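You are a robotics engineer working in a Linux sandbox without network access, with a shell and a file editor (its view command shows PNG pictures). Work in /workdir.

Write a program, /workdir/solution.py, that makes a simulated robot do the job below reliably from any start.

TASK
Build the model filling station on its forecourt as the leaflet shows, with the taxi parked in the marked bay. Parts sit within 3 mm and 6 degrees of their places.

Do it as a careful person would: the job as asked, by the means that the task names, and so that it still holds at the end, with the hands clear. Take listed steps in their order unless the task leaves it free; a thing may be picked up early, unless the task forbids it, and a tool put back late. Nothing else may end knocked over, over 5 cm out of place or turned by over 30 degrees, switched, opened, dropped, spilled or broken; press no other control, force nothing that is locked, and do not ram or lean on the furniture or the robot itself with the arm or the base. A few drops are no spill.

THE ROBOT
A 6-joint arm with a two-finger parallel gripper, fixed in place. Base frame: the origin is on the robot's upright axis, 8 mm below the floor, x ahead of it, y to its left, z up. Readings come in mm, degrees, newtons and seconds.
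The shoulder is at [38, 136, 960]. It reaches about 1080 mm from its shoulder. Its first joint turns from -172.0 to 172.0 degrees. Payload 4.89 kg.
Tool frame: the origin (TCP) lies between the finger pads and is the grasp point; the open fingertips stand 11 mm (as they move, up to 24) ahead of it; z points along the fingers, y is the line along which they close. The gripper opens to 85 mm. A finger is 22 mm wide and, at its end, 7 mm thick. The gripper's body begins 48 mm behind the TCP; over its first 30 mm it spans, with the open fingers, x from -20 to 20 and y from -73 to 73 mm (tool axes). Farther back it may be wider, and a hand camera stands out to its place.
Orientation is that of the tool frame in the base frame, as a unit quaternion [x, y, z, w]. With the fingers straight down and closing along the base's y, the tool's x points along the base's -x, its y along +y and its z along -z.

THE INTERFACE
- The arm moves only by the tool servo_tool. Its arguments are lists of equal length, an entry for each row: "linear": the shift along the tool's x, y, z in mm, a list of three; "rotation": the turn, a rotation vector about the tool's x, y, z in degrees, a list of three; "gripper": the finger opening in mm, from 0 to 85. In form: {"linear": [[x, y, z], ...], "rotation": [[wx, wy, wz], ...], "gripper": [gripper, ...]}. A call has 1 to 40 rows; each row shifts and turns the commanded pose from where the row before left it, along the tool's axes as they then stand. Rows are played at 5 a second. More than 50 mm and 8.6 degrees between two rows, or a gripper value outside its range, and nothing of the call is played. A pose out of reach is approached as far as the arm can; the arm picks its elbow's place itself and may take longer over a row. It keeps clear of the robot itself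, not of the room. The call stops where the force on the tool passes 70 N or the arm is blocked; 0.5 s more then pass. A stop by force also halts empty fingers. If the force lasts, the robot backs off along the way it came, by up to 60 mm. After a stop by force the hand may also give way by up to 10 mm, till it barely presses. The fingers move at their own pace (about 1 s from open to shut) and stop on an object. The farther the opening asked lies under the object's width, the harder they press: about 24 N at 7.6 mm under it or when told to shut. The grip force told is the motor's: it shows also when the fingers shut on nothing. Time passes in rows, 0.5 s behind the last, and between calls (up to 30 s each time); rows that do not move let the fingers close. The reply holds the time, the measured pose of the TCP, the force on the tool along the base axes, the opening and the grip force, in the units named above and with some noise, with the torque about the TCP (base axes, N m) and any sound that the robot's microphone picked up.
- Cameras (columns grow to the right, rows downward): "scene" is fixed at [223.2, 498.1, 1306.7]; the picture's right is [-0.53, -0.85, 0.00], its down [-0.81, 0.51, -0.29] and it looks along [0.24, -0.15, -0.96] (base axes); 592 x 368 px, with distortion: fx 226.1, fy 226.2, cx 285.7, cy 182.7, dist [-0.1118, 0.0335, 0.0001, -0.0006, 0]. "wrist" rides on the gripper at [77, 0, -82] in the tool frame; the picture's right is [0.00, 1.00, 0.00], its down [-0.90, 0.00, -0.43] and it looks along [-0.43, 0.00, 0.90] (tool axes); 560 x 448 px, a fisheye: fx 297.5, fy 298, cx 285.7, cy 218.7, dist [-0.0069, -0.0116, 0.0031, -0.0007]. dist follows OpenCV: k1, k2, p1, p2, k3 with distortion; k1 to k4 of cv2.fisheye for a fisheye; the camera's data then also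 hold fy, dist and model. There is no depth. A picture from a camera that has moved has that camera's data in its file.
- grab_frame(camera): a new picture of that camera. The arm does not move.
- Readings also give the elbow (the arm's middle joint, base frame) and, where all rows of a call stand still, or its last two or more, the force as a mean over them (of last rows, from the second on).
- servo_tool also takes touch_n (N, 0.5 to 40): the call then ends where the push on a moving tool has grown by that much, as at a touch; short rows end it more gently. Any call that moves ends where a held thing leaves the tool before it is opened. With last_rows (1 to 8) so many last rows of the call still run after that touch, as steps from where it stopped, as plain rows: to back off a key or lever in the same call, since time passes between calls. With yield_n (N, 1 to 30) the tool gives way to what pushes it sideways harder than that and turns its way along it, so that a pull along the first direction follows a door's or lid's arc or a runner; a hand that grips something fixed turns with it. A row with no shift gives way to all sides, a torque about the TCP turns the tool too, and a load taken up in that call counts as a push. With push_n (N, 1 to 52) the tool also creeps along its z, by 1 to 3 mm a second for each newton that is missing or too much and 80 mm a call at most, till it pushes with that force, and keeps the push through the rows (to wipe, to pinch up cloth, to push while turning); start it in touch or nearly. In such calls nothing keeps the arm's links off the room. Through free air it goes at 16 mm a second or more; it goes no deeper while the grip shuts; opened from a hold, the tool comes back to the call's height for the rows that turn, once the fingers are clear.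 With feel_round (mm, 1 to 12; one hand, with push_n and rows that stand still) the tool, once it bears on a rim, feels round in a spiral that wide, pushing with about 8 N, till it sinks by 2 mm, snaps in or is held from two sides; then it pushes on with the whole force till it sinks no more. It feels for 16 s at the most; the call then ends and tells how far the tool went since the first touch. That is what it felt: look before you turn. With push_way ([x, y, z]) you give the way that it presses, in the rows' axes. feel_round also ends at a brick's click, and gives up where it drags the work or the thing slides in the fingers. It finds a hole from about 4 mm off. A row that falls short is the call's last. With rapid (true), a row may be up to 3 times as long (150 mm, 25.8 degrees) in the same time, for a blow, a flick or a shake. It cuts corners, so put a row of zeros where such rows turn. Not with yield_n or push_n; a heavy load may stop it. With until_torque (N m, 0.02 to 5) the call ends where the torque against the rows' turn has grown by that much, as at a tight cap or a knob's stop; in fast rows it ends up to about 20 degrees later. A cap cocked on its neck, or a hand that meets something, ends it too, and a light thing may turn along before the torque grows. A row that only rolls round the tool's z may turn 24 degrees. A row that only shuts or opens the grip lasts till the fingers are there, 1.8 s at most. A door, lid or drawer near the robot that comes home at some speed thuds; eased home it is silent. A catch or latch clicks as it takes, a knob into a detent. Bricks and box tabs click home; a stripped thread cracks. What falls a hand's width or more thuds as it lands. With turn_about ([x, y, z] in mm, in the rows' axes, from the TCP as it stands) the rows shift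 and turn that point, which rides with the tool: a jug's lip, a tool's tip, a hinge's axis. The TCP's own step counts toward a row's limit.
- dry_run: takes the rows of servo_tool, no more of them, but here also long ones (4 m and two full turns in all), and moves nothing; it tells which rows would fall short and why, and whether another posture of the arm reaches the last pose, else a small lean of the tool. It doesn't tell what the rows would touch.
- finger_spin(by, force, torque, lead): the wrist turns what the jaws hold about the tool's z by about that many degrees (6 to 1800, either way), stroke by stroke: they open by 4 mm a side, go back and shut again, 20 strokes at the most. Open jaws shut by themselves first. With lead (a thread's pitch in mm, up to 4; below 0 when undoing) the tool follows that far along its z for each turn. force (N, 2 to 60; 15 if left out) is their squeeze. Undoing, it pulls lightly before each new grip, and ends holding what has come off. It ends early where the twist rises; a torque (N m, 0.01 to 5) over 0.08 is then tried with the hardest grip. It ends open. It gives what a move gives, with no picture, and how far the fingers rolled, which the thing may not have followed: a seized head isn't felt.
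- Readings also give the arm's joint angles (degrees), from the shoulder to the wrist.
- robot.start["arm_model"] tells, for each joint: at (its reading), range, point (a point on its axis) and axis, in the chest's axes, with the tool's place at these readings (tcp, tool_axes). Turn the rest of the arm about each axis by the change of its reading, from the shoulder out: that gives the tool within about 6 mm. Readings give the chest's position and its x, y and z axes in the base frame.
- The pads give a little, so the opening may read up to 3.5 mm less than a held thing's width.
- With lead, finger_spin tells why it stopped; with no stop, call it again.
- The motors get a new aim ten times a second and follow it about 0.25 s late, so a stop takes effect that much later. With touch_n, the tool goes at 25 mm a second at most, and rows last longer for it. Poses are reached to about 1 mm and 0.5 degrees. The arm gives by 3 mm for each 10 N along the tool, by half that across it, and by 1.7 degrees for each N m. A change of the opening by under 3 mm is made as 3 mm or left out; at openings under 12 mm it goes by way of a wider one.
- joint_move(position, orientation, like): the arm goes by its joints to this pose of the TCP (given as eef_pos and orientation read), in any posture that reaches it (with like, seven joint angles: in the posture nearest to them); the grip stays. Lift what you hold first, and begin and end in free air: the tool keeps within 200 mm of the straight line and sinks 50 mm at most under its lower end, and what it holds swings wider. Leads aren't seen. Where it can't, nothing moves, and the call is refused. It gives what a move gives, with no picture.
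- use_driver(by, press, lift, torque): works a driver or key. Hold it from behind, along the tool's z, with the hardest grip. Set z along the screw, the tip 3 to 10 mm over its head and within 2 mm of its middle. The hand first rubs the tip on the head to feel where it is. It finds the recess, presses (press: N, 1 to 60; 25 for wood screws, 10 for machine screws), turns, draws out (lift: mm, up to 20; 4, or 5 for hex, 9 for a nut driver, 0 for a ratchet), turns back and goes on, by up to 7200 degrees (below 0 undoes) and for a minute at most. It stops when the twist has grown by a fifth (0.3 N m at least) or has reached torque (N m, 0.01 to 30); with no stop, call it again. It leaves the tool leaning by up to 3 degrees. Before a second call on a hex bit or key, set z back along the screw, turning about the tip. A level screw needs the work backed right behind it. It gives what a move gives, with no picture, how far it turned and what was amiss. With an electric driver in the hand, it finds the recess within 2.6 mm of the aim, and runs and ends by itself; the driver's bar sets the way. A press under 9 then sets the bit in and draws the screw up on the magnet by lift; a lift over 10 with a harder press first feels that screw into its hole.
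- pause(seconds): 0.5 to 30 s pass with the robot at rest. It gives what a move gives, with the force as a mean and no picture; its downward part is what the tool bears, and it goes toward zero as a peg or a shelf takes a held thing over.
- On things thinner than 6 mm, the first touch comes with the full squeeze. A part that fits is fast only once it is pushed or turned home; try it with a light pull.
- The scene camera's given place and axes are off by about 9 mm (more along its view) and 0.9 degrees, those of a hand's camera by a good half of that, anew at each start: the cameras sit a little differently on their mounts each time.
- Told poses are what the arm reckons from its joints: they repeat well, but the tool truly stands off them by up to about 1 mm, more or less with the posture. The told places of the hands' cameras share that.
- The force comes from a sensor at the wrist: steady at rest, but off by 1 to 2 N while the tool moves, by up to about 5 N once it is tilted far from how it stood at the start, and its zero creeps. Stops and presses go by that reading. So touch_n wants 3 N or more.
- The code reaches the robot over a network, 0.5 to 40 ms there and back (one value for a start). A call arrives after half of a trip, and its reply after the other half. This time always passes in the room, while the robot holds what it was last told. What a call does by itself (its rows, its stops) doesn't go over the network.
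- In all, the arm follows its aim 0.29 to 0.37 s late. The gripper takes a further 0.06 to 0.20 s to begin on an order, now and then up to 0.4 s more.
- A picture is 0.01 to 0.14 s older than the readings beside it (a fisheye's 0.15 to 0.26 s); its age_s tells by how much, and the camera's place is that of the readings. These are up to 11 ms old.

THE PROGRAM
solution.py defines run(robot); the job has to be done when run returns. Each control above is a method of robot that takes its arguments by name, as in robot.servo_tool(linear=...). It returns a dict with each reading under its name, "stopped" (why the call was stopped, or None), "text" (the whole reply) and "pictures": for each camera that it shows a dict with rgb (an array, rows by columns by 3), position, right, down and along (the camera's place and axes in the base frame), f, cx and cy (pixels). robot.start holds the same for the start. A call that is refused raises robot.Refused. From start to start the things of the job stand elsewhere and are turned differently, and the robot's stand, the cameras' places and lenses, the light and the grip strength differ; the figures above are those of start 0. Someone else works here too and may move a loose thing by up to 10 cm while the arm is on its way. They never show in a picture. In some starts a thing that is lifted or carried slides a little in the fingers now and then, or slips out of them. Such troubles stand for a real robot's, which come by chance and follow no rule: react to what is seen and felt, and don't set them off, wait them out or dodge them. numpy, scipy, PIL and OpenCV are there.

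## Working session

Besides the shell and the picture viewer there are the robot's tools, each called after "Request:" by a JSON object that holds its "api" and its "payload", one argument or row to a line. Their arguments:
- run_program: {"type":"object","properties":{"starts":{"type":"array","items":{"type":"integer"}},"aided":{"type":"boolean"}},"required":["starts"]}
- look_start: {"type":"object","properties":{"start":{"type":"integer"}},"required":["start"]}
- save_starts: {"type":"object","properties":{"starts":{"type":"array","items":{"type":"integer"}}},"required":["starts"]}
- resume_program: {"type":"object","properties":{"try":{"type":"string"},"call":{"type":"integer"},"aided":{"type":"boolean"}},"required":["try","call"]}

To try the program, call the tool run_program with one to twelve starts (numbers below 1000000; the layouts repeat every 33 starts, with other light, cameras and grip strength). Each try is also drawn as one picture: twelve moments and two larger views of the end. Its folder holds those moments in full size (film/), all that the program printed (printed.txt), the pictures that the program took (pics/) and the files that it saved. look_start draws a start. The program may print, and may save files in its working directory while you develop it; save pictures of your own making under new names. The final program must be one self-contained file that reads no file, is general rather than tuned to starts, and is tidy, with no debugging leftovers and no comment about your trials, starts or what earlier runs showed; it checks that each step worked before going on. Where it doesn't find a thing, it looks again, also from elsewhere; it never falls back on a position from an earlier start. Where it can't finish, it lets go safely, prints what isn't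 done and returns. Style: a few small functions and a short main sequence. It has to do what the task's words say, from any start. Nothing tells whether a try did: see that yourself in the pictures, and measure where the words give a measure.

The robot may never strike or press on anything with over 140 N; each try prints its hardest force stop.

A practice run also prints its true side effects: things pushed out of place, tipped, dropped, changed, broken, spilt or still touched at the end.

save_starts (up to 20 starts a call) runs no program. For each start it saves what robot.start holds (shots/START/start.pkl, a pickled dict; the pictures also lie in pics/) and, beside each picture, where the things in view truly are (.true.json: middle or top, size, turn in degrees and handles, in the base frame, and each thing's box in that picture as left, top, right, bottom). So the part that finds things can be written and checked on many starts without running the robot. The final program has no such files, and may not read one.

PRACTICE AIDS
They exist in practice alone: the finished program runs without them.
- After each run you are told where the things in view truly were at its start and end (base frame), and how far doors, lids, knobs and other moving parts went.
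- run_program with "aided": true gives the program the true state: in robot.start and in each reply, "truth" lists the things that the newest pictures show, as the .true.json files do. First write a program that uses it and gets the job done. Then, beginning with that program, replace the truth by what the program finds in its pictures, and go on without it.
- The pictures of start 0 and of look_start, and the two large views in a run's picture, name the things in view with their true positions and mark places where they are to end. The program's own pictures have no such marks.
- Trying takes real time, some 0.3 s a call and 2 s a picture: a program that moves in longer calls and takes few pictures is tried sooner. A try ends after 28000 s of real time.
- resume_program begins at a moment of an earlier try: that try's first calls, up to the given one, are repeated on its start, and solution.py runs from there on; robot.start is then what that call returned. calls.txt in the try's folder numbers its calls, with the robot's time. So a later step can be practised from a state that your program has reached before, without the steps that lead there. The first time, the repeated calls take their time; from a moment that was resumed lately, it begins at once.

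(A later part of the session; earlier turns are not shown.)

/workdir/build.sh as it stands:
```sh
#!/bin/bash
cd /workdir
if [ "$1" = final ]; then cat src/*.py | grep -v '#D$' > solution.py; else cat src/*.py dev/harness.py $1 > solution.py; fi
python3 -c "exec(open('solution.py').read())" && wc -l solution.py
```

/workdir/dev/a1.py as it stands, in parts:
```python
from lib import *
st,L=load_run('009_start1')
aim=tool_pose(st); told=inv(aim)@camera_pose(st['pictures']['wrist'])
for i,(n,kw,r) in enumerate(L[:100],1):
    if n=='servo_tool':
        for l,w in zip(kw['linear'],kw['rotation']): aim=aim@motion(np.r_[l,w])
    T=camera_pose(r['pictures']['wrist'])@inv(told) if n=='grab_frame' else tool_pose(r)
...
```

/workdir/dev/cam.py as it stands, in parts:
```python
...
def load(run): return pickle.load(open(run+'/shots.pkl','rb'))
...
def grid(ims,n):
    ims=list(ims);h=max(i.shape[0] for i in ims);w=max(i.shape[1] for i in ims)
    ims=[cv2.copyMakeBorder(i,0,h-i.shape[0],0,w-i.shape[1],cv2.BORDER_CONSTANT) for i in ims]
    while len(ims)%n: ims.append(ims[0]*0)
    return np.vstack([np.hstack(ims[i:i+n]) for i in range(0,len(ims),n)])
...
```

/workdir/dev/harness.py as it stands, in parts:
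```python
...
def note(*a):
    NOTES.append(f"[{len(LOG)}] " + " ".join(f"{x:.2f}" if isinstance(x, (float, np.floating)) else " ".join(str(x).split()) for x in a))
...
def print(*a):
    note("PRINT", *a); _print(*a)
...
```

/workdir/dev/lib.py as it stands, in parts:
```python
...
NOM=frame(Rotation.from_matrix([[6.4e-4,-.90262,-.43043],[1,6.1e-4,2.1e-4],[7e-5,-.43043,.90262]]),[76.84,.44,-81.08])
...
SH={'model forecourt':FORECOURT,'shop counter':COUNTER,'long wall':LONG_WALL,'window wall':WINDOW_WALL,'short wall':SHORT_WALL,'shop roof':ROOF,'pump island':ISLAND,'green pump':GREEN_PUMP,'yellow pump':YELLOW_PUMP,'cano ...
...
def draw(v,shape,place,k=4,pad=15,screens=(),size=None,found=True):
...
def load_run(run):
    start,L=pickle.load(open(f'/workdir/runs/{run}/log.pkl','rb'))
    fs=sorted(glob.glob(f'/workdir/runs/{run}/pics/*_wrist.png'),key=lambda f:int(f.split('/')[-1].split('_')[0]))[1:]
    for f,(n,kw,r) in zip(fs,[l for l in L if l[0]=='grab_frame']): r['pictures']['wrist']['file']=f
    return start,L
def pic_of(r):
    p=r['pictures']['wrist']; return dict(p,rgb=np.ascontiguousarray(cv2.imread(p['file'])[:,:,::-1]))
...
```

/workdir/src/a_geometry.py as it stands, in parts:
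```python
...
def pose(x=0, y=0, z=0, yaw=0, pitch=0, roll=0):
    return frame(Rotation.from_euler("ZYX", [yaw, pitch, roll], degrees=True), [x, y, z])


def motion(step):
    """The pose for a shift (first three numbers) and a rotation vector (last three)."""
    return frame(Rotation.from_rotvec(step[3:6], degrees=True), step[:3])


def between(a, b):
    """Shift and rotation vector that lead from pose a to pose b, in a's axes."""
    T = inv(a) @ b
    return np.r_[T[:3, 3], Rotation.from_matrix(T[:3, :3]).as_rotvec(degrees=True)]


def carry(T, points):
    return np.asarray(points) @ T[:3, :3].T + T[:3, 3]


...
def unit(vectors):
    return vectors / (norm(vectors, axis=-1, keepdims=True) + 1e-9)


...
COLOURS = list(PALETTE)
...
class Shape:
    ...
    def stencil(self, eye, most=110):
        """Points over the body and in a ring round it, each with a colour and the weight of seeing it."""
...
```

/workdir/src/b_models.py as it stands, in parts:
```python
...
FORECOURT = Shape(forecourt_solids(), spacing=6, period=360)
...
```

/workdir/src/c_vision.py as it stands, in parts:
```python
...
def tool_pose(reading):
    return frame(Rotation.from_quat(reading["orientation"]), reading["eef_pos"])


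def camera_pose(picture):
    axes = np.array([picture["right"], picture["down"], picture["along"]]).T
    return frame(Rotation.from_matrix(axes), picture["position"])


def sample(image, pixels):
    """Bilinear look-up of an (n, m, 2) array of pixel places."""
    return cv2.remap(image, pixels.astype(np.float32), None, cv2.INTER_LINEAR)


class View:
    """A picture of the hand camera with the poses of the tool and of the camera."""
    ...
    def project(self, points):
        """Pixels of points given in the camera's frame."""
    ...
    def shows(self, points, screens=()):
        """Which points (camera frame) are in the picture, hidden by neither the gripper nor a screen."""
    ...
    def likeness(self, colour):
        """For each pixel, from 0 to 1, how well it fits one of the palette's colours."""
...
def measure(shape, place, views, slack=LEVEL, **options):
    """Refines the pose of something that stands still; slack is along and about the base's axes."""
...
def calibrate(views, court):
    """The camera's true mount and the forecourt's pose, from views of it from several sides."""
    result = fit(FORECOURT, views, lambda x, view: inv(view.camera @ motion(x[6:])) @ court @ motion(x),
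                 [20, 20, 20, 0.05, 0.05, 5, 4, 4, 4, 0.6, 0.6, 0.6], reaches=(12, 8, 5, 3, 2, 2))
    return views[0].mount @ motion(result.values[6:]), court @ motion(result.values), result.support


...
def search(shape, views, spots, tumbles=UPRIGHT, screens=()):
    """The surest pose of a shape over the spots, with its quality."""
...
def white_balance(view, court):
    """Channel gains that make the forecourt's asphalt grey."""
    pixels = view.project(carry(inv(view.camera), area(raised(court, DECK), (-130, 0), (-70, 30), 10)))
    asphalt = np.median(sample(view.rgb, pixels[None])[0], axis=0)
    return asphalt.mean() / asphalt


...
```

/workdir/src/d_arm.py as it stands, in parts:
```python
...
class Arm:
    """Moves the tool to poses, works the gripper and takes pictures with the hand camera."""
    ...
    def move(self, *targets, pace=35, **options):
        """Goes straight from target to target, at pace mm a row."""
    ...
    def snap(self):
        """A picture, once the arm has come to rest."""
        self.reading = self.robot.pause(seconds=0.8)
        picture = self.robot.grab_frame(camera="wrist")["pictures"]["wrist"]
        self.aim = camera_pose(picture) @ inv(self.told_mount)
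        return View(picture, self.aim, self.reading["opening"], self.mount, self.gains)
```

View /workdir/dev/m.png

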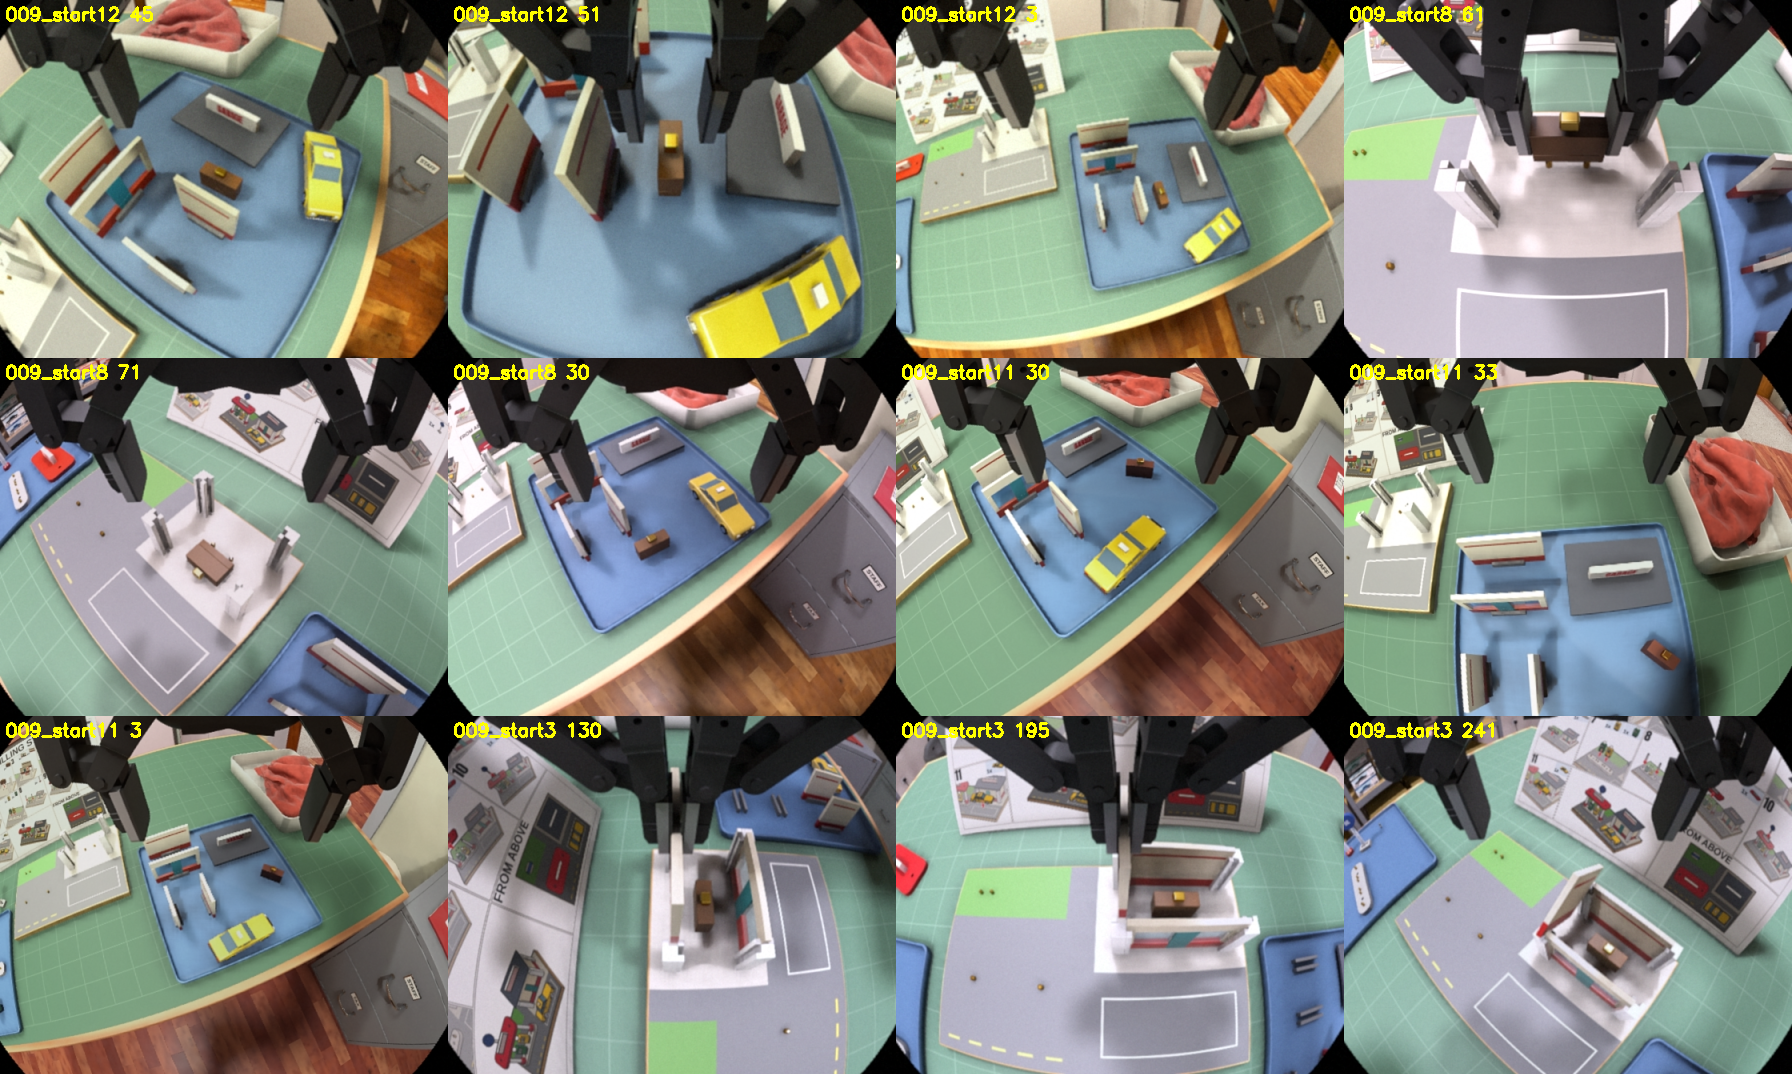

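```bash
cd /workdir/dev && cat > a3.py <<'E'
from lib import *
from scipy.optimize import least_squares
st,L=load_run('009_start1')
p=st['pictures']['wrist']; print(repr(p['right'].tolist()),st['orientation'])
def track(x,N=59):
    aim=camera_pose(p)@inv(NOM)@motion(x); out=[]
    for i,(n,kw,r) in enumerate(L[:N],1):
        if n=='servo_tool':
            for l,w in zip(kw['linear'],kw['rotation']): aim=aim@motion(np.r_[l,w])
        T=camera_pose(r['pictures']['wrist'])@inv(NOM) if n=='grab_frame' else tool_pose(r)
        out.append((i,n,aim,T))
    return out
x=least_squares(lambda x:np.concatenate([between(a,T)*[1,1,1,2,2,2] for i,n,a,T in track(x) if n=='grab_frame']),np.zeros(6)).x; print(x)
for i,n,a,T in track(x):
    if n=='grab_frame' or i>44: print(i,n[:4],a[:3,3],T[:3,3],T[:3,3]-a[:3,3],between(a,T)[3:],Rotation.from_matrix(T[:3,:3]).as_euler('ZYX',degrees=True))
E
python3 a3.py
```

```text
[0.0008, 1.0, -0.0014] [0.0, 1.0, 0.0, -0.001]
[ 0.08 -0.18  0.49 -0.17  0.06 -0.07]
3 grab [ 571.05  459.51 1032.94] [ 571.4   459.93 1033.56] [0.35 0.43 0.61] [0.03 0.15 0.02] [-137.99    2.37  179.87]
6 grab [ 472.49  546.91 1020.27] [ 472.43  546.81 1020.39] [-0.06 -0.1   0.12] [ 0.13 -0.11 -0.  ] [-127.     -0.25 -179.87]
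9 grab [556.8  572.17 895.65] [557.39 572.58 895.55] [ 0.59  0.42 -0.1 ] [0.15 0.04 0.06] [-52.1    9.46 179.99]
12 grab [444.32 510.17 892.31] [444.35 509.88 892.38] [ 0.02 -0.28  0.07] [0.04 0.06 0.11] [-127.12   29.35  179.81]
15 grab [473.02 635.18 895.98] [472.98 635.01 895.76] [-0.04 -0.16 -0.23] [ 0.27 -0.06 -0.19] [ 158.24    9.59 -179.86]
18 grab [515.12 604.   895.99] [515.16 603.71 896.13] [ 0.04 -0.29  0.14] [-0.02  0.1  -0.07] [-127.09   -5.42  179.81]
21 grab [149.33 679.8  930.74] [149.71 679.15 930.62] [ 0.38 -0.65 -0.12] [ 0.06 -0.12 -0.04] [-113.82    2.69 -179.87]
24 grab [336.87 818.3  931.66] [336.83 818.18 931.45] [-0.04 -0.12 -0.2 ] [0.22 0.03 0.24] [ -92.95    2.36 -179.88]
27 grab [535.71 240.98 930.69] [535.62 240.81 930.44] [-0.08 -0.17 -0.26] [ 0.08 -0.15  0.03] [-169.59    2.49  179.9 ]
30 grab [716.48 352.91 931.49] [716.54 352.63 931.24] [ 0.06 -0.28 -0.25] [ 0.13  0.02 -0.1 ] [-135.41    2.35  180.  ]
39 grab [490.37 575.39 904.2 ] [490.32 575.29 904.3 ] [-0.05 -0.09  0.11] [-0.04 -0.15  0.38] [-127.27    2.68  179.81]
42 grab [590.83 292.6  896.62] [590.62 292.88 896.26] [-0.22  0.28 -0.35] [-0.03  0.2   0.03] [ 166.99    4.34 -179.96]
45 grab [610.85 249.34 896.41] [610.87 249.78 896.07] [ 0.02  0.45 -0.33] [-0.18  0.13  0.1 ] [-113.42    4.28  180.  ]
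46 serv [625.9  283.78 810.61] [625.8 284.1 810.7] [-0.1   0.32  0.09] [ 0.05  0.02 -0.16] [142.08   0.18 179.82]
47 paus [625.9  283.78 810.61] [625.9 284.1 810.9] [-0.    0.32  0.29] [ 0.05  0.02 -0.16] [142.08   0.18 179.82]
48 grab [625.9  283.78 810.61] [625.47 283.82 811.03] [-0.43  0.04  0.42] [ 0.06 -0.04 -0.06] [141.98   0.23 179.82]
49 serv [625.31 283.98 809.78] [625.4 284.9 809.9] [0.09 0.92 0.12] [-0.05 -0.1  -0.05] [141.72   0.11 179.96]
50 serv [625.31 283.97 781.78] [625.4 285.1 781.9] [0.09 1.13 0.12] [-0.05 -0.1  -0.05] [141.72   0.11 179.96]
51 serv [625.31 283.97 781.78] [625.4 285.1 782. ] [0.09 1.13 0.22] [-0.05 -0.1  -0.05] [141.72   0.11 179.96]
52 serv [625.31 283.98 806.78] [625.1 285.1 806.8] [-0.21  1.12  0.02] [-0.05 -0.1  -0.05] [141.72   0.11 179.96]
53 serv [627.12 600.35 914.  ] [626.9 600.9 913.9] [-0.22  0.55 -0.1 ] [-0.   0.1  0.1] [ 130.35   -0.1  -179.95]
54 paus [627.12 600.35 914.  ] [626.8 600.8 913.9] [-0.32  0.45 -0.1 ] [-0.   0.1  0.1] [ 130.35   -0.1  -179.95]
55 grab [627.12 600.35 914.  ] [627.24 600.78 914.33] [0.12 0.43 0.33] [-0.01 -0.01  0.14] [ 130.31    0.01 -179.96]
56 serv [625.92 599.81 809.78] [625.7 600.1 809.6] [-0.22  0.29 -0.18] [-0.08  0.12  0.25] [ 130.35   -0.1  -179.95]
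57 paus [625.92 599.81 809.78] [625.6 600.1 809.7] [-0.32  0.29 -0.08] [-0.08  0.12  0.25] [ 130.35   -0.1  -179.95]
58 grab [625.92 599.81 809.78] [625.25 599.91 809.81] [-0.66  0.1   0.03] [-0.1   0.02  0.28] [ 130.32   -0.   -179.97]
59 serv [626.21 600.52 805.14] [626.5 601.3 805.2] [0.29 0.78 0.06] [-0.16  0.14 -0.07] [ 130.87   -0.1  -179.95]
```

```bash
cd /workdir && cat > dev/x1.py <<'E'

def _run(robot):
    arm = Arm(robot)
    T = pose(626, 600, 900, 131, 180)
    arm.move(T, T, T); arm.snap(); arm.aim = T
    def show(tag, ref): note(tag, between(T, ref), between(T, tool_pose(arm.reading)), arm.reading["joint angles"])
    for ax in (0, 1):
        for v in list(np.arange(0.2, 3.1, .2)) + list(np.arange(2.8, -.1, -.2)):
            P = T @ motion(np.eye(6)[ax] * v); arm.move(P, P, P); show("ramp", P)
    for w in ([3, 3, 0, 0, 0, 0], [3, 3, -3, 1, 1, 1], [-3, -3, -3, -1, -1, -1]):
        for v in [0, 0, 0.2, 0.4, .6, .8, 1, 1.2, 0, 0]:
            P = T @ motion([v, v, 0, 0, 0, 0]); W = P @ motion(w); arm.move(W, W, P, P, P); show("wig", P)
    for i in range(12):
        P = T @ pose(z=0.7 * i); arm.move(P, P); show("down", P)
E
./build.sh dev/x1.py; cd dev; cat > a4.py <<'E'
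from lib import *
for s in (1,3,5,8):
    st,L=load_run(f'009_start{s}')
    M=np.array([between(NOM,inv(tool_pose(a[2]))@camera_pose(b[2]['pictures']['wrist'])) for a,b in zip(L,L[1:]) if b[0]=='grab_frame'])
    print(M.mean(0),M.std(0),between(NOM,inv(tool_pose(st))@camera_pose(st['pictures']['wrist'])))
E
python3 a4.py
```

```text
1070 solution.py
[ 0.02 -0.02 -0.    0.03 -0.07  0.08] [0.18 0.18 0.17 0.07 0.06 0.05] [-0.04 -0.17  0.07 -0.04 -0.1   0.04]
[-0.01 -0.02 -0.01  0.01  0.01 -0.01] [0.15 0.17 0.14 0.05 0.04 0.04] [ 0.06 -0.05 -0.04  0.   -0.02  0.  ]
[ 0.02 -0.02 -0.02  0.08 -0.01  0.03] [0.17 0.17 0.15 0.06 0.09 0.06] [-0.04  0.09 -0.09  0.09 -0.09 -0.01]
[-0.   -0.04 -0.01 -0.04 -0.02  0.07] [0.18 0.15 0.17 0.04 0.05 0.04] [-0.03 -0.09 -0.18 -0.06 -0.01  0.03]
```

Request:
{"api": "run_program", "payload": {
  "starts": [1],
  "aided": true
}}

```text
start 1: the program ran to its end; ended at 148 s after 105 calls; force stops 0; side effects: none; picture: runs/010_start1/film.png
truly, at the start (base frame, mm): model forecourt middle [549.0, 638.0, 781.0], turned -49.0 degrees; shop counter middle [625.0, 285.0, 765.0], turned 141.0 degrees; long wall middle [661.0, 426.0, 781.0], turned -49.0 degrees; window wall middle [615.0, 387.0, 781.0], turned -49.0 degrees; short wall middle [535.0, 357.0, 781.0], turned -49.0 degrees; short wall middle [574.0, 312.0, 781.0], turned -49.0 degrees; shop roof middle [721.0, 309.0, 765.0], turned -49.0 degrees; pump island middle [259.0, 746.0, 758.0], turned -53.0 degrees; green pump middle [207.0, 668.0, 775.0], turned -37.0 degrees; yellow pump middle [155.0, 729.0, 775.0], turned -57.0 degrees; canopy column middle [167.0, 845.0, 790.0], turned -49.0 degrees; canopy column middle [103.0, 789.0, 790.0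], turned -49.0 degrees; forecourt canopy middle [320.0, 802.0, 763.0], turned -46.0 degrees; pole sign middle [372.0, 969.0, 793.0], turned 62.0 degrees; model taxi middle [583.0, 207.0, 767.0], turned -55.0 degrees; blue parts tray middle [623.0, 301.0, 753.0], turned -49.0 degrees
truly, at the end (base frame, mm): model forecourt middle [549.0, 638.0, 781.0], turned -49.0 degrees; shop counter middle [625.0, 285.0, 765.0], turned 141.0 degrees; long wall middle [661.0, 426.0, 781.0], turned -49.0 degrees; window wall middle [615.0, 387.0, 781.0], turned -49.0 degrees; short wall middle [535.0, 357.0, 781.0], turned -49.0 degrees; short wall middle [574.0, 312.0, 781.0], turned -49.0 degrees; shop roof middle [721.0, 309.0, 765.0], turned -49.0 degrees; pump island middle [259.0, 746.0, 758.0], turned -53.0 degrees; green pump middle [207.0, 668.0, 775.0], turned -37.0 degrees; yellow pump middle [155.0, 729.0, 775.0], turned -57.0 degrees; canopy column middle [167.0, 845.0, 790.0], turned -49.0 degrees; canopy column middle [103.0, 789.0, 790.0], turned -49.0 degrees; forecourt canopy middle [320.0, 802.0, 763.0], turned -46.0 degrees; pole sign middle [372.0, 969.0, 793.0], turned 62.0 degrees; model taxi middle [583.0, 207.0, 767.0], turned -55.0 degrees; model filling station leaflet middle [723.0, 782.0, 878.0], turned -48.0 degrees
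```

```bash
cd /workdir && python3 - <<'E'
import re
for l in open('runs/010_start1/notes.txt'):
    m=re.findall(r'\[([^\]]*)\]',l)
    if len(m)<4: print(l); continue
    a=[float(x) for x in m[1].split()]; b=[float(x) for x in m[2].split()]
    print(l.split()[1][0],'%.1f %.1f %.1f'%tuple(abs(x) for x in a[:3]),'> %.1f %.1f %.1f | %.1f %.1f %.1f'%tuple(b))
E
```

```text
r 0.2 0.0 0.0 > -0.0 -0.3 -0.2 | 0.1 0.1 0.2
r 0.4 0.0 0.0 > -0.0 -0.3 -0.3 | 0.1 0.1 0.2
r 0.6 0.0 0.0 > -0.0 -0.3 -0.3 | 0.1 0.1 0.2
r 0.8 0.0 0.0 > -0.0 -0.3 -0.3 | 0.1 0.1 0.2
r 1.0 0.0 0.0 > -0.0 -0.3 -0.2 | 0.1 0.1 0.2
r 1.2 0.0 0.0 > 1.1 -0.0 -0.4 | 0.1 0.1 0.2
r 1.4 0.0 0.0 > 1.0 -0.1 -0.3 | 0.1 0.1 0.2
r 1.6 0.0 0.0 > 1.1 -0.0 -0.3 | 0.1 0.1 0.2
r 1.8 0.0 0.0 > 1.1 -0.0 -0.3 | 0.1 0.1 0.2
r 2.0 0.0 0.0 > 1.0 -0.1 -0.3 | 0.1 0.1 0.2
r 2.2 0.0 0.0 > 2.1 0.5 -0.4 | 0.1 0.1 0.2
r 2.4 0.0 0.0 > 2.1 0.5 -0.3 | 0.1 0.1 0.2
r 2.6 0.0 0.0 > 2.1 0.5 -0.3 | 0.1 0.1 0.2
r 2.8 0.0 0.0 > 2.1 0.5 -0.4 | 0.1 0.1 0.2
r 3.0 0.0 0.0 > 2.1 0.5 -0.3 | 0.1 0.1 0.2
r 2.8 0.0 0.0 > 2.1 0.5 -0.3 | 0.1 0.1 0.2
r 2.6 0.0 0.0 > 2.1 0.5 -0.3 | 0.1 0.1 0.2
r 2.4 0.0 0.0 > 2.1 0.5 -0.3 | 0.1 0.1 0.2
r 2.2 0.0 0.0 > 2.1 0.5 -0.3 | 0.1 0.1 0.2
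r 2.0 0.0 0.0 > 2.1 0.5 -0.3 | 0.1 0.1 0.2
r 1.8 0.0 0.0 > 1.1 0.3 -0.2 | 0.1 0.1 0.2
r 1.6 0.0 0.0 > 1.1 0.3 -0.3 | 0.1 0.1 0.2
r 1.4 0.0 0.0 > 1.1 0.3 -0.3 | 0.1 0.1 0.2
r 1.2 0.0 0.0 > 1.1 0.3 -0.3 | 0.1 0.1 0.2
r 1.0 0.0 0.0 > 1.1 0.3 -0.3 | 0.1 0.1 0.2
r 0.8 0.0 0.0 > 0.3 -0.0 -0.2 | 0.1 0.1 0.2
r 0.6 0.0 0.0 > 0.3 -0.0 -0.3 | 0.1 0.1 0.2
r 0.4 0.0 0.0 > 0.3 -0.0 -0.3 | 0.1 0.1 0.2
r 0.2 0.0 0.0 > 0.3 -0.0 -0.3 | 0.1 0.1 0.2
r 0.0 0.0 0.0 > 0.3 -0.0 -0.3 | 0.1 0.1 0.2
r 0.0 0.2 0.0 > 0.3 -0.0 -0.3 | 0.1 0.1 0.2
r 0.0 0.4 0.0 > -0.0 0.6 -0.3 | 0.1 0.1 0.2
r 0.0 0.6 0.0 > -0.0 0.6 -0.3 | 0.1 0.1 0.2
r 0.0 0.8 0.0 > -0.0 0.6 -0.3 | 0.1 0.1 0.2
r 0.0 1.0 0.0 > -0.0 0.6 -0.3 | 0.1 0.1 0.2
r 0.0 1.2 0.0 > -0.0 0.6 -0.3 | 0.1 0.1 0.2
r 0.0 1.4 0.0 > -0.2 1.6 -0.1 | 0.1 0.1 0.2
r 0.0 1.6 0.0 > -0.2 1.6 -0.1 | 0.1 0.1 0.2
r 0.0 1.8 0.0 > -0.2 1.6 0.0 | 0.1 0.1 0.2
r 0.0 2.0 0.0 > -0.2 1.6 -0.1 | 0.1 0.1 0.2
r 0.0 2.2 0.0 > -0.3 2.1 0.0 | 0.1 0.1 0.2
r 0.0 2.4 0.0 > -0.3 2.1 0.0 | 0.1 0.1 0.2
r 0.0 2.6 0.0 > -0.3 2.1 0.0 | 0.1 0.1 0.2
r 0.0 2.8 0.0 > -0.4 2.7 0.1 | 0.1 0.1 0.2
r 0.0 3.0 0.0 > -0.4 2.7 0.1 | 0.1 0.1 0.2
r 0.0 2.8 0.0 > -0.4 2.7 0.1 | 0.1 0.1 0.2
r 0.0 2.6 0.0 > -0.4 2.7 0.1 | 0.1 0.1 0.2
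r 0.0 2.4 0.0 > -0.4 2.7 0.1 | 0.1 0.1 0.2
r 0.0 2.2 0.0 > -0.5 3.0 -0.1 | 0.1 0.1 0.2
r 0.0 2.0 0.0 > 0.3 2.0 0.1 | 0.1 0.1 0.2
r 0.0 1.8 0.0 > 0.3 2.0 0.1 | 0.1 0.1 0.2
r 0.0 1.6 0.0 > 0.3 2.0 0.1 | 0.1 0.1 0.2
r 0.0 1.4 0.0 > 0.3 2.0 0.1 | 0.1 0.1 0.2
r 0.0 1.2 0.0 > 0.3 2.0 0.1 | 0.1 0.1 0.2
r 0.0 1.0 0.0 > 0.3 0.8 0.1 | 0.1 0.1 0.2
r 0.0 0.8 0.0 > 0.3 0.8 0.1 | 0.1 0.1 0.2
r 0.0 0.6 0.0 > 0.3 0.8 0.1 | 0.1 0.1 0.2
r 0.0 0.4 0.0 > -0.8 0.6 0.1 | 0.1 0.1 0.2
r 0.0 0.2 0.0 > -0.7 0.6 0.1 | 0.1 0.1 0.2
r 0.0 0.0 0.0 > -0.4 -0.1 0.3 | 0.1 0.1 0.2
w 0.0 0.0 0.0 > -0.2 0.6 -0.1 | 0.1 0.1 0.2
w 0.0 0.0 0.0 > -0.2 0.5 0.1 | 0.1 0.1 0.2
w 0.2 0.2 0.0 > 0.0 0.3 0.2 | 0.1 0.1 0.2
w 0.4 0.4 0.0 > 0.3 0.9 0.1 | 0.1 0.1 0.2
w 0.6 0.6 0.0 > 0.2 0.6 0.2 | 0.1 0.1 0.2
w 0.8 0.8 0.0 > 0.8 1.2 0.1 | 0.1 0.1 0.2
w 1.0 1.0 0.0 > 0.7 1.0 0.2 | 0.1 0.1 0.2
w 1.2 1.2 0.0 > 0.5 1.3 -0.1 | 0.1 0.1 0.2
w 0.0 0.0 0.0 > -0.1 -0.3 -0.3 | 0.1 0.1 0.2
w 0.0 0.0 0.0 > -0.5 0.5 -0.1 | 0.1 0.1 0.2
w 0.0 0.0 0.0 > -0.4 0.5 -0.1 | 0.0 0.0 0.2
w 0.0 0.0 0.0 > -0.1 0.4 -0.6 | 0.0 0.0 0.0
w 0.2 0.2 0.0 > 0.4 0.3 -0.4 | -0.0 0.0 -0.1
w 0.4 0.4 0.0 > 0.5 0.6 -0.1 | -0.1 0.1 -0.1
w 0.6 0.6 0.0 > 0.1 0.6 -0.6 | -0.0 0.3 -0.2
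w 0.8 0.8 0.0 > 0.4 1.0 -0.2 | 0.1 0.1 -0.2
w 1.0 1.0 0.0 > 0.8 1.4 0.0 | -0.0 0.0 -0.2
w 1.2 1.2 0.0 > 1.0 1.6 -0.2 | -0.1 0.1 -0.3
w 0.0 0.0 0.0 > -0.2 -0.2 -0.2 | -0.1 0.1 -0.2
w 0.0 0.0 0.0 > -0.3 0.3 -0.1 | 0.1 0.1 -0.2
w 0.0 0.0 0.0 > -0.1 0.4 -0.2 | 0.1 0.2 -0.1
w 0.0 0.0 0.0 > -0.6 0.1 -0.2 | 0.0 0.0 0.0
w 0.2 0.2 0.0 > -0.8 0.1 -0.2 | 0.1 0.1 0.0
w 0.4 0.4 0.0 > 0.3 1.0 0.1 | 0.0 0.0 0.0
w 0.6 0.6 0.0 > 0.6 0.9 0.0 | 0.1 0.1 0.0
w 0.8 0.8 0.0 > 0.2 0.8 0.2 | 0.1 0.1 0.0
w 1.0 1.0 0.0 > 0.5 1.3 0.1 | 0.1 0.1 0.0
w 1.2 1.2 0.0 > 0.5 1.7 0.0 | 0.1 0.1 -0.4
w 0.0 0.0 0.0 > -0.4 0.3 -0.3 | 0.1 0.1 0.1
w 0.0 0.0 0.0 > -0.6 0.2 -0.5 | 0.1 0.1 0.1
d 0.0 0.0 0.0 > -0.6 0.2 -0.5 | 0.1 0.1 0.1
d 0.0 0.0 0.7 > -0.8 0.3 0.4 | 0.1 0.1 0.1
d 0.0 0.0 1.4 > -0.5 0.4 1.5 | 0.1 0.1 0.1
d 0.0 0.0 2.1 > -0.5 0.4 1.8 | 0.1 0.1 0.1
d 0.0 0.0 2.8 > -0.6 0.1 2.5 | 0.1 0.1 0.1
d 0.0 0.0 3.5 > -0.5 0.1 3.6 | 0.1 0.1 0.1
d 0.0 0.0 4.2 > -0.5 0.1 4.4 | 0.1 0.1 0.1
d 0.0 0.0 4.9 > -0.5 0.1 4.3 | 0.1 0.1 0.1
d 0.0 0.0 5.6 > -0.6 0.2 5.6 | 0.1 0.1 0.1
d 0.0 0.0 6.3 > -0.6 0.2 6.3 | 0.1 0.1 0.1
d 0.0 0.0 7.0 > -0.6 0.2 6.2 | 0.1 0.1 0.1
d 0.0 0.0 7.7 > -0.5 0.2 7.5 | 0.1 0.1 0.1
[105] cpu 0.26
```

```bash
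cd /workdir/dev && cat >> lib.py <<'E'
import os,re
def things_of(r):
    return [(t['name'],pose(*t['centre'][:2],t['foot_top_z'][0],t['yaw']+90*(t['name']=='short wall')),t['tilt']) for t in r.get('truth') or [] if t['name'] in SH}
def run_views(run):
    """all views of a run, calibrated, with .call and .truth"""
    st,L=load_run(run); told=inv(tool_pose(st))@camera_pose(st['pictures']['wrist']); V=[]
    for i,(n,kw,r) in enumerate(L):
        if n=='grab_frame':
            v=View(pic_of(r),tool_pose(L[i-1][2]),L[i-1][2]['opening'],told,np.ones(3)); v.call=i+1; v.truth=things_of(r); v.force=L[i-1][2]['finger_force']; V.append(v)
    f=f'/workdir/dev/cache_{run}.pkl'
    if not os.path.exists(f):
        c=int(re.search(r'\[(\d+)\] calibrated',open(f'/workdir/runs/{run}/notes.txt').read()).group(1))
        cv=[v for v in V if v.call<=c][-5:]
        F=[P for n,P,_ in cv[0].truth if n=='model forecourt'][0]
        m,c,s=calibrate(cv,F); cv[-1].mount=m
        pickle.dump((m,c,white_balance(cv[-1],c),c[:3,3]-F[:3,3]),open(f,'wb'))
    m,c,g,off=pickle.load(open(f,'rb'))
    for v in V: v.mount=m; v.gains=g; v.truth=[(n,pose(*off)@P,t) for n,P,t in v.truth]
    return V,c
E
cat > c1.py <<'E'
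from lib import *
from collections import defaultdict
D=defaultdict(list)
for s in (1,3,5,8,11,12):
    V,c=run_views(f'009_start{s}')
    print(s,V[0].gains,'court scatter',np.std([between(c,measure(FORECOURT,c,[v],reaches=(2,2))[0]) for v in V[2:6]],0)[[0,1,2,5]])
    for v in [v for v in V if v.opening>80][:30]:
        for n,P,t in v.truth:
            if t or n=='model forecourt': continue
            sh=SH[n]; T=inv(v.camera)@P
            if norm(T[:3,3])>380 or unit(T[:3,3])[2]<.75: continue
            pts,col,w=sh.stencil(inv(T)[:3,3]); pts=carry(T,pts); ok=(w>0)&v.shows(pts,[(SH[a],Q) for a,Q,_ in v.truth if Q is not P])
            if ok.sum()<30: continue
            rgb=sample(v.rgb,v.project(pts)[None])[0]*v.gains; r,g,b=np.log(rgb+20).T; F=np.c_[r-g,(r+g)/2-b,(r+g+b)/3]
            for k in set(col[ok]):
                m=ok&(col==k)
                if m.sum()>3: D[n,COLOURS[k]].append(np.r_[s,np.median(F[m],0),sample(v.likeness(k),v.project(pts[m])[None]).mean()])
for k in sorted(D):
    A=np.array(D[k]); print(k,len(A),*[np.percentile(A[:,i],[3,50,97]) for i in (1,2,3,4)])
A=np.array(D['shop counter','brown'])
for s in (1,3,5,8,11,12): print(s,np.median(A[A[:,0]==s],0))
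E
python3 c1.py; grep -A12 "inspect canopy" ../runs/009_start5/notes.txt | cut -c1-150 | head -14
```

```text
[364] inspect canopy [0.75 0.73] err[-0.2 -0.3 0.1] 0.4 tilt 0
[364] plan False 8 [ -6.09 -14.16 -46.25] [ -1.72 -14.86 -12.9 ]
[367] last look 0.84 err[-0. -0.2 -0.4] 0.4 tilt 0
[370] gripped 7.90 29.10 [0.0, 0.2, 0.1] [-0.52 -0.79 -0.22 0.28 -0.1 0.24]
[374] load [ 0.01 -0.05 0. 0. -0.01 -0.02] 0.78 loose [-0.01 -0.13 0.16 0. -0.43 -0.05] 0.82 err[-0.1 -0.2 -0.3] 0.1 tilt 0
[374] court [ 0.03 -0.64 0.07 0.05] 0.77
[377] load [ 0.03 -0.05 0.01 0. -0.01 -0.02] 0.91 loose [ 0.13 -0.12 0.29 0. -0.05 -0.04] 0.91 err[ 0.3 -0.6 -0.5] 0.2 tilt 0
[377] court [-0.19 -0.15 -0.11 -0.02] 0.28
[377] PRINT canopy: the forecourt is not where it was
[385] inspect canopy [0.66 0.62] err[ 0.4 -0.6 -0.4] 0.2 tilt 0
[385] plan True 8 [ 0.31 -0.24 -10.4 ] [ 0.04 0.08 86.64]
[388] last look 0.71 err[ 0.4 -0.5 -0.5] 0.2 tilt 0
[391] gripped 7.90 28.80 [-0.2, 0.0, 0.8] [-0.08 -0.76 -0.58 -0.03 0.08 0.22]
[395] load [ 0.01 -0.05 0. 0. -0. -0.03] 0.85 loose [ 0.11 -0.11 0.29 0. -0.18 -0.06] 0.90 err[ 0.3 -0.3 -0.9] 0.2 tilt 0Traceback (most recent call last):
  File "/workdir/dev/c1.py", line 1, in <module>
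    from lib import *
  File "/workdir/dev/lib.py", line 36
    return [(t['name'],pose(*t['centre'][:2],t['foot_top_z'][0],t['yaw']+90*(t['name']=='short wall')),t['tilt']) for t in r.get('truth') or [] if t['name'] in SH}
                                                                                                                                                                  ^
SyntaxError: closing parenthesis '}' does not match opening parenthesis '['
```

```bash
cd /workdir/dev && sed -i "s/if t\['name'\] in SH}$/if t['name'] in SH]/" lib.py && python3 c1.py
```

```text
1 [1.02 1.03 0.96] court scatter [0.13 0.08 0.18 0.04]
3 [1.03 1.04 0.94] court scatter [0.08 0.18 0.17 0.06]
5 [1.   0.98 1.02] court scatter [0.14 0.15 0.03 0.08]
8 [0.99 1.04 0.97] court scatter [0.12 0.25 0.09 0.03]
11 [0.99 0.99 1.03] court scatter [0.1  0.14 0.13 0.07]
12 [0.97 0.97 1.07] court scatter [0.09 0.18 0.04 0.05]
('canopy column', 'red') 35 [0.55 0.71 0.82] [0.22 0.3  0.41] [4.62 4.71 4.85] [0.78 0.84 0.89]
('canopy column', 'white') 35 [-0.02 -0.01  0.01] [-0.05 -0.03 -0.01] [5.24 5.32 5.43] [0.77 0.85 0.92]
('forecourt canopy', 'red') 11 [0.46 0.72 0.75] [0.21 0.45 0.52] [4.79 5.   5.09] [0.88 0.97 1.  ]
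('forecourt canopy', 'white') 11 [0.02 0.23 0.38] [0.05 0.16 0.35] [4.68 5.33 5.56] [0.27 0.37 0.79]
('green pump', 'black') 15 [-0.2  -0.17 -0.08] [-0.29 -0.25 -0.12] [3.74 4.25 4.39] [0.62 0.82 0.98]
('green pump', 'green') 15 [-0.46 -0.3  -0.21] [-0.19 -0.12 -0.05] [4.16 4.37 4.59] [0.42 0.67 0.92]
('green pump', 'white') 15 [-0.06 -0.02 -0.01] [-0.08  0.01  0.03] [4.58 5.23 5.33] [0.45 0.67 0.74]
('long wall', 'cream') 59 [0.01 0.03 0.08] [0.07 0.13 0.21] [4.59 5.16 5.33] [0.64 0.92 0.98]
('long wall', 'red') 59 [0.13 0.32 0.6 ] [0.04 0.24 0.47] [3.74 4.52 4.77] [0.34 0.76 0.94]
('model taxi', 'glass') 52 [-0.17 -0.1   0.01] [-0.16 -0.04  0.29] [4.69 5.07 5.2 ] [0.37 0.67 0.86]
('model taxi', 'white') 7 [-0.01  0.02  0.07] [0.1  0.28 0.3 ] [5.3  5.43 5.48] [0.48 0.49 0.67]
('model taxi', 'yellow') 53 [-0.04  0.08  0.19] [0.19 0.65 0.98] [4.94 5.21 5.44] [0.52 0.91 0.99]
('pole sign', 'navy') 14 [-0.34 -0.26 -0.15] [-0.6  -0.55 -0.38] [4.14 4.64 4.88] [0.5  0.71 0.84]
('pole sign', 'white') 15 [-0.03 -0.    0.01] [-0.01  0.05  0.06] [4.9  5.22 5.33] [0.8  0.83 0.89]
('pump island', 'brass') 13 [0.04 0.07 0.12] [0.1  0.2  0.42] [4.92 5.09 5.3 ] [0.61 0.92 0.97]
('pump island', 'white') 23 [0.   0.02 0.03] [0.02 0.06 0.08] [5.21 5.42 5.51] [0.77 0.85 0.98]
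('shop counter', 'brass') 67 [0.04 0.2  0.37] [0.17 0.55 0.95] [4.38 4.75 5.36] [0.32 0.86 1.  ]
('shop counter', 'brown') 69 [0.14 0.21 0.35] [0.09 0.27 0.38] [4.02 4.67 5.06] [0.49 0.81 0.99]
('shop roof', 'slate') 53 [-0.03 -0.02 -0.01] [-0.08 -0.06 -0.05] [4.65 4.77 5.08] [0.89 0.95 0.98]
('shop roof', 'white') 51 [-0.01  0.01  0.04] [-0.01  0.02  0.05] [4.34 5.16 5.51] [0.41 0.78 0.99]
('short wall', 'cream') 117 [-0.02  0.02  0.05] [-0.02  0.06  0.16] [4.8  5.13 5.55] [0.86 0.93 0.97]
('short wall', 'red') 109 [0.03 0.18 0.32] [-0.04  0.09  0.26] [3.94 4.53 5.  ] [0.   0.51 0.78]
('window wall', 'cream') 67 [-0.01  0.01  0.04] [-0.    0.09  0.15] [5.02 5.27 5.47] [0.86 0.94 1.  ]
('window wall', 'red') 66 [0.19 0.35 0.62] [0.04 0.2  0.5 ] [4.32 4.65 5.06] [0.58 0.78 0.91]
('window wall', 'teal') 63 [-0.73 -0.39 -0.06] [-0.52 -0.26  0.02] [4.32 4.58 5.  ] [0.   0.73 0.86]
('yellow pump', 'black') 15 [-0.12 -0.09 -0.  ] [-0.22 -0.17 -0.02] [3.91 4.43 4.61] [0.54 0.64 0.9 ]
('yellow pump', 'white') 15 [-0.02 -0.    0.02] [-0.02  0.03  0.05] [5.17 5.34 5.49] [0.61 0.8  0.87]
('yellow pump', 'yellow') 15 [0.06 0.09 0.14] [0.33 0.42 0.62] [4.62 4.93 5.11] [0.39 0.8  0.85]
1 [1.   0.17 0.27 4.67 0.91]
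3 [3.   0.21 0.29 4.7  0.89]
5 [5.   0.23 0.28 4.75 0.91]
8 [8.   0.19 0.21 4.65 0.76]
11 [11.    0.32  0.21  4.4   0.63]
12 [12.    0.22  0.31  4.77  0.8 ]
```

```bash
cd /workdir/dev && cat > s1.py <<'E'
import re,sys,glob,numpy as np
from collections import defaultdict
D=defaultdict(lambda:defaultdict(list))
num=lambda s:[float(x) for x in re.findall(r'-?\d+\.?\d*',s)]
for f in sorted(glob.glob(f'/workdir/runs/{sys.argv[1]}/notes.txt')):
    for l in open(f):
        w=l.split()
        if len(w)<2: continue
        m=re.findall(r'\[([^\]]*)\]',l)
        if w[1]=='inspect': name=re.search(r'inspect (.*?) \[',l).group(1); D[name]['q'].append(max(num(m[1])))
        if w[1]=='last': 
            if w[3]!='None': D[name]['last'].append(float(w[3]))
            if len(m)>1: D[name]['errz'].append(num(m[1])[2])
        if w[1]=='gripped': D[name]['open'].append(float(w[2]))
        if w[1]=='probe': D[name]['miss'].append(-num(m[2])[2])
for k in sys.argv[2:]:
    print(k)
    for n in D: print('  %-17s'%n,' '.join('%.*f'%(2 if k in('q','last') else 1,x) for x in sorted(D[n][k])[:22]))
E
python3 s1.py "009_start[15]*" miss errz open; grep -h cpu ../runs/009*/notes.txt
cat > h1.py <<'E'
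from lib import *
# overlay of models on last-look and hover pictures
V,c=run_views('009_start1'); by={v.call:v for v in V}; ims=[]
for n,calls in [('shop counter',(42,45,48)),('green pump',(245,248,251)),('shop roof',(187,190,193)),('model taxi',[v.call for v in V[-7:-4]])]:
    vs=[by[k] for k in calls]; P=[P for a,P,_ in vs[0].truth if a==n][0]
    Q,_=measure(SH[n],P,vs,[3,3,3,.01,.01,3]); print(n,between(P,Q),Q[2,3]-c[2,3])
    ims+=[draw(v,SH[n],Q,size=300,pad=8) for v in vs]
cv2.imwrite('m.png',grid(ims,6))
E
python3 h1.py
```

```text
miss
  shop counter      -2.1 -1.7 -1.3 2.8 3.3 3.4 4.2 4.3 4.4 4.4 4.4 4.5 4.5 4.5 4.5 4.5 4.6 4.6 4.7 4.7 4.7 4.7
  window wall       -0.9 -0.1 0.8
  long wall         -1.2 -0.9 0.0 0.4
  left short wall   -0.9 -0.8 -0.5 51.9 52.2
  right short wall  -0.3 -0.3 -0.1
  roof              -0.8 0.4 0.6 0.7
  pump island       0.9 1.0 1.3
  green pump        1.0 1.2 1.2
  yellow pump       -0.6 -0.1 1.5 4.2 5.0 5.1 5.3
  left column       1.2 1.2 2.0 2.5
  right column      1.0 1.3 1.4
  canopy            0.5 1.7 2.0 2.2
  pole sign         -0.2 0.1 0.6 0.7 1.2 1.5
  taxi              0.8 1.0 1.1
errz
  shop counter      -2.4 -2.0 -0.9 -0.7 -0.7 -0.6 -0.4 -0.3
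  window wall       -1.7 -0.8 0.0
  long wall         -1.9 -1.0 -0.5 -0.5
  left short wall   -1.9 -0.9 -0.8
  right short wall  -1.8 -0.8 -0.8
  roof              -2.1 -1.3 -1.2 -0.9
  pump island       -1.1 -0.0 0.3
  green pump        -1.3 -1.0 -0.1
  yellow pump       -1.4 -1.3 -0.3
  left column       -1.1 0.6 0.7 0.8
  right column      -0.8 -0.1 0.4
  canopy            -1.7 -0.7 -0.6 -0.5 -0.4
  pole sign         -1.4 -1.3 -0.7 -0.4 -0.3 -0.2
  taxi              1.9 1.9 3.1
open
  shop counter      14.1 14.1 40.0
  window wall       4.7 4.8 4.8
  long wall         4.7 4.8 4.8 4.8
  left short wall   4.7 4.8 4.8
  right short wall  4.7 4.8 4.8
  roof              7.9 8.0 8.0 8.0
  pump island       29.9 30.0 30.1
  green pump        14.0 14.1 14.1
  yellow pump       14.0 14.1 14.1
  left column       10.7 10.7 10.8 10.9
  right column      10.7 10.8 10.9
  canopy            7.9 7.9 8.0 8.0 60.1
  pole sign         7.9 8.0 8.0 8.0 8.0 33.6
  taxi              38.1 38.2 38.4
[499] cpu 62.02
[695] cpu 215.26
[102] cpu 44.06
[372] cpu 152.45
[466] cpu 59.72
[167] cpu 187.52
shop counter [-0.19  0.08 -1.67 -0.    0.    0.94] 2.3253756082585824
green pump [-0.4   0.71 -0.24 -0.    0.    0.46] 3.7570275969442264
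shop roof [-0.83  0.11 -0.56 -0.   -0.    0.02] 3.439356085716213
model taxi [-2.17 -0.22  0.6   0.    0.   -0.05] 4.599911397591654
```

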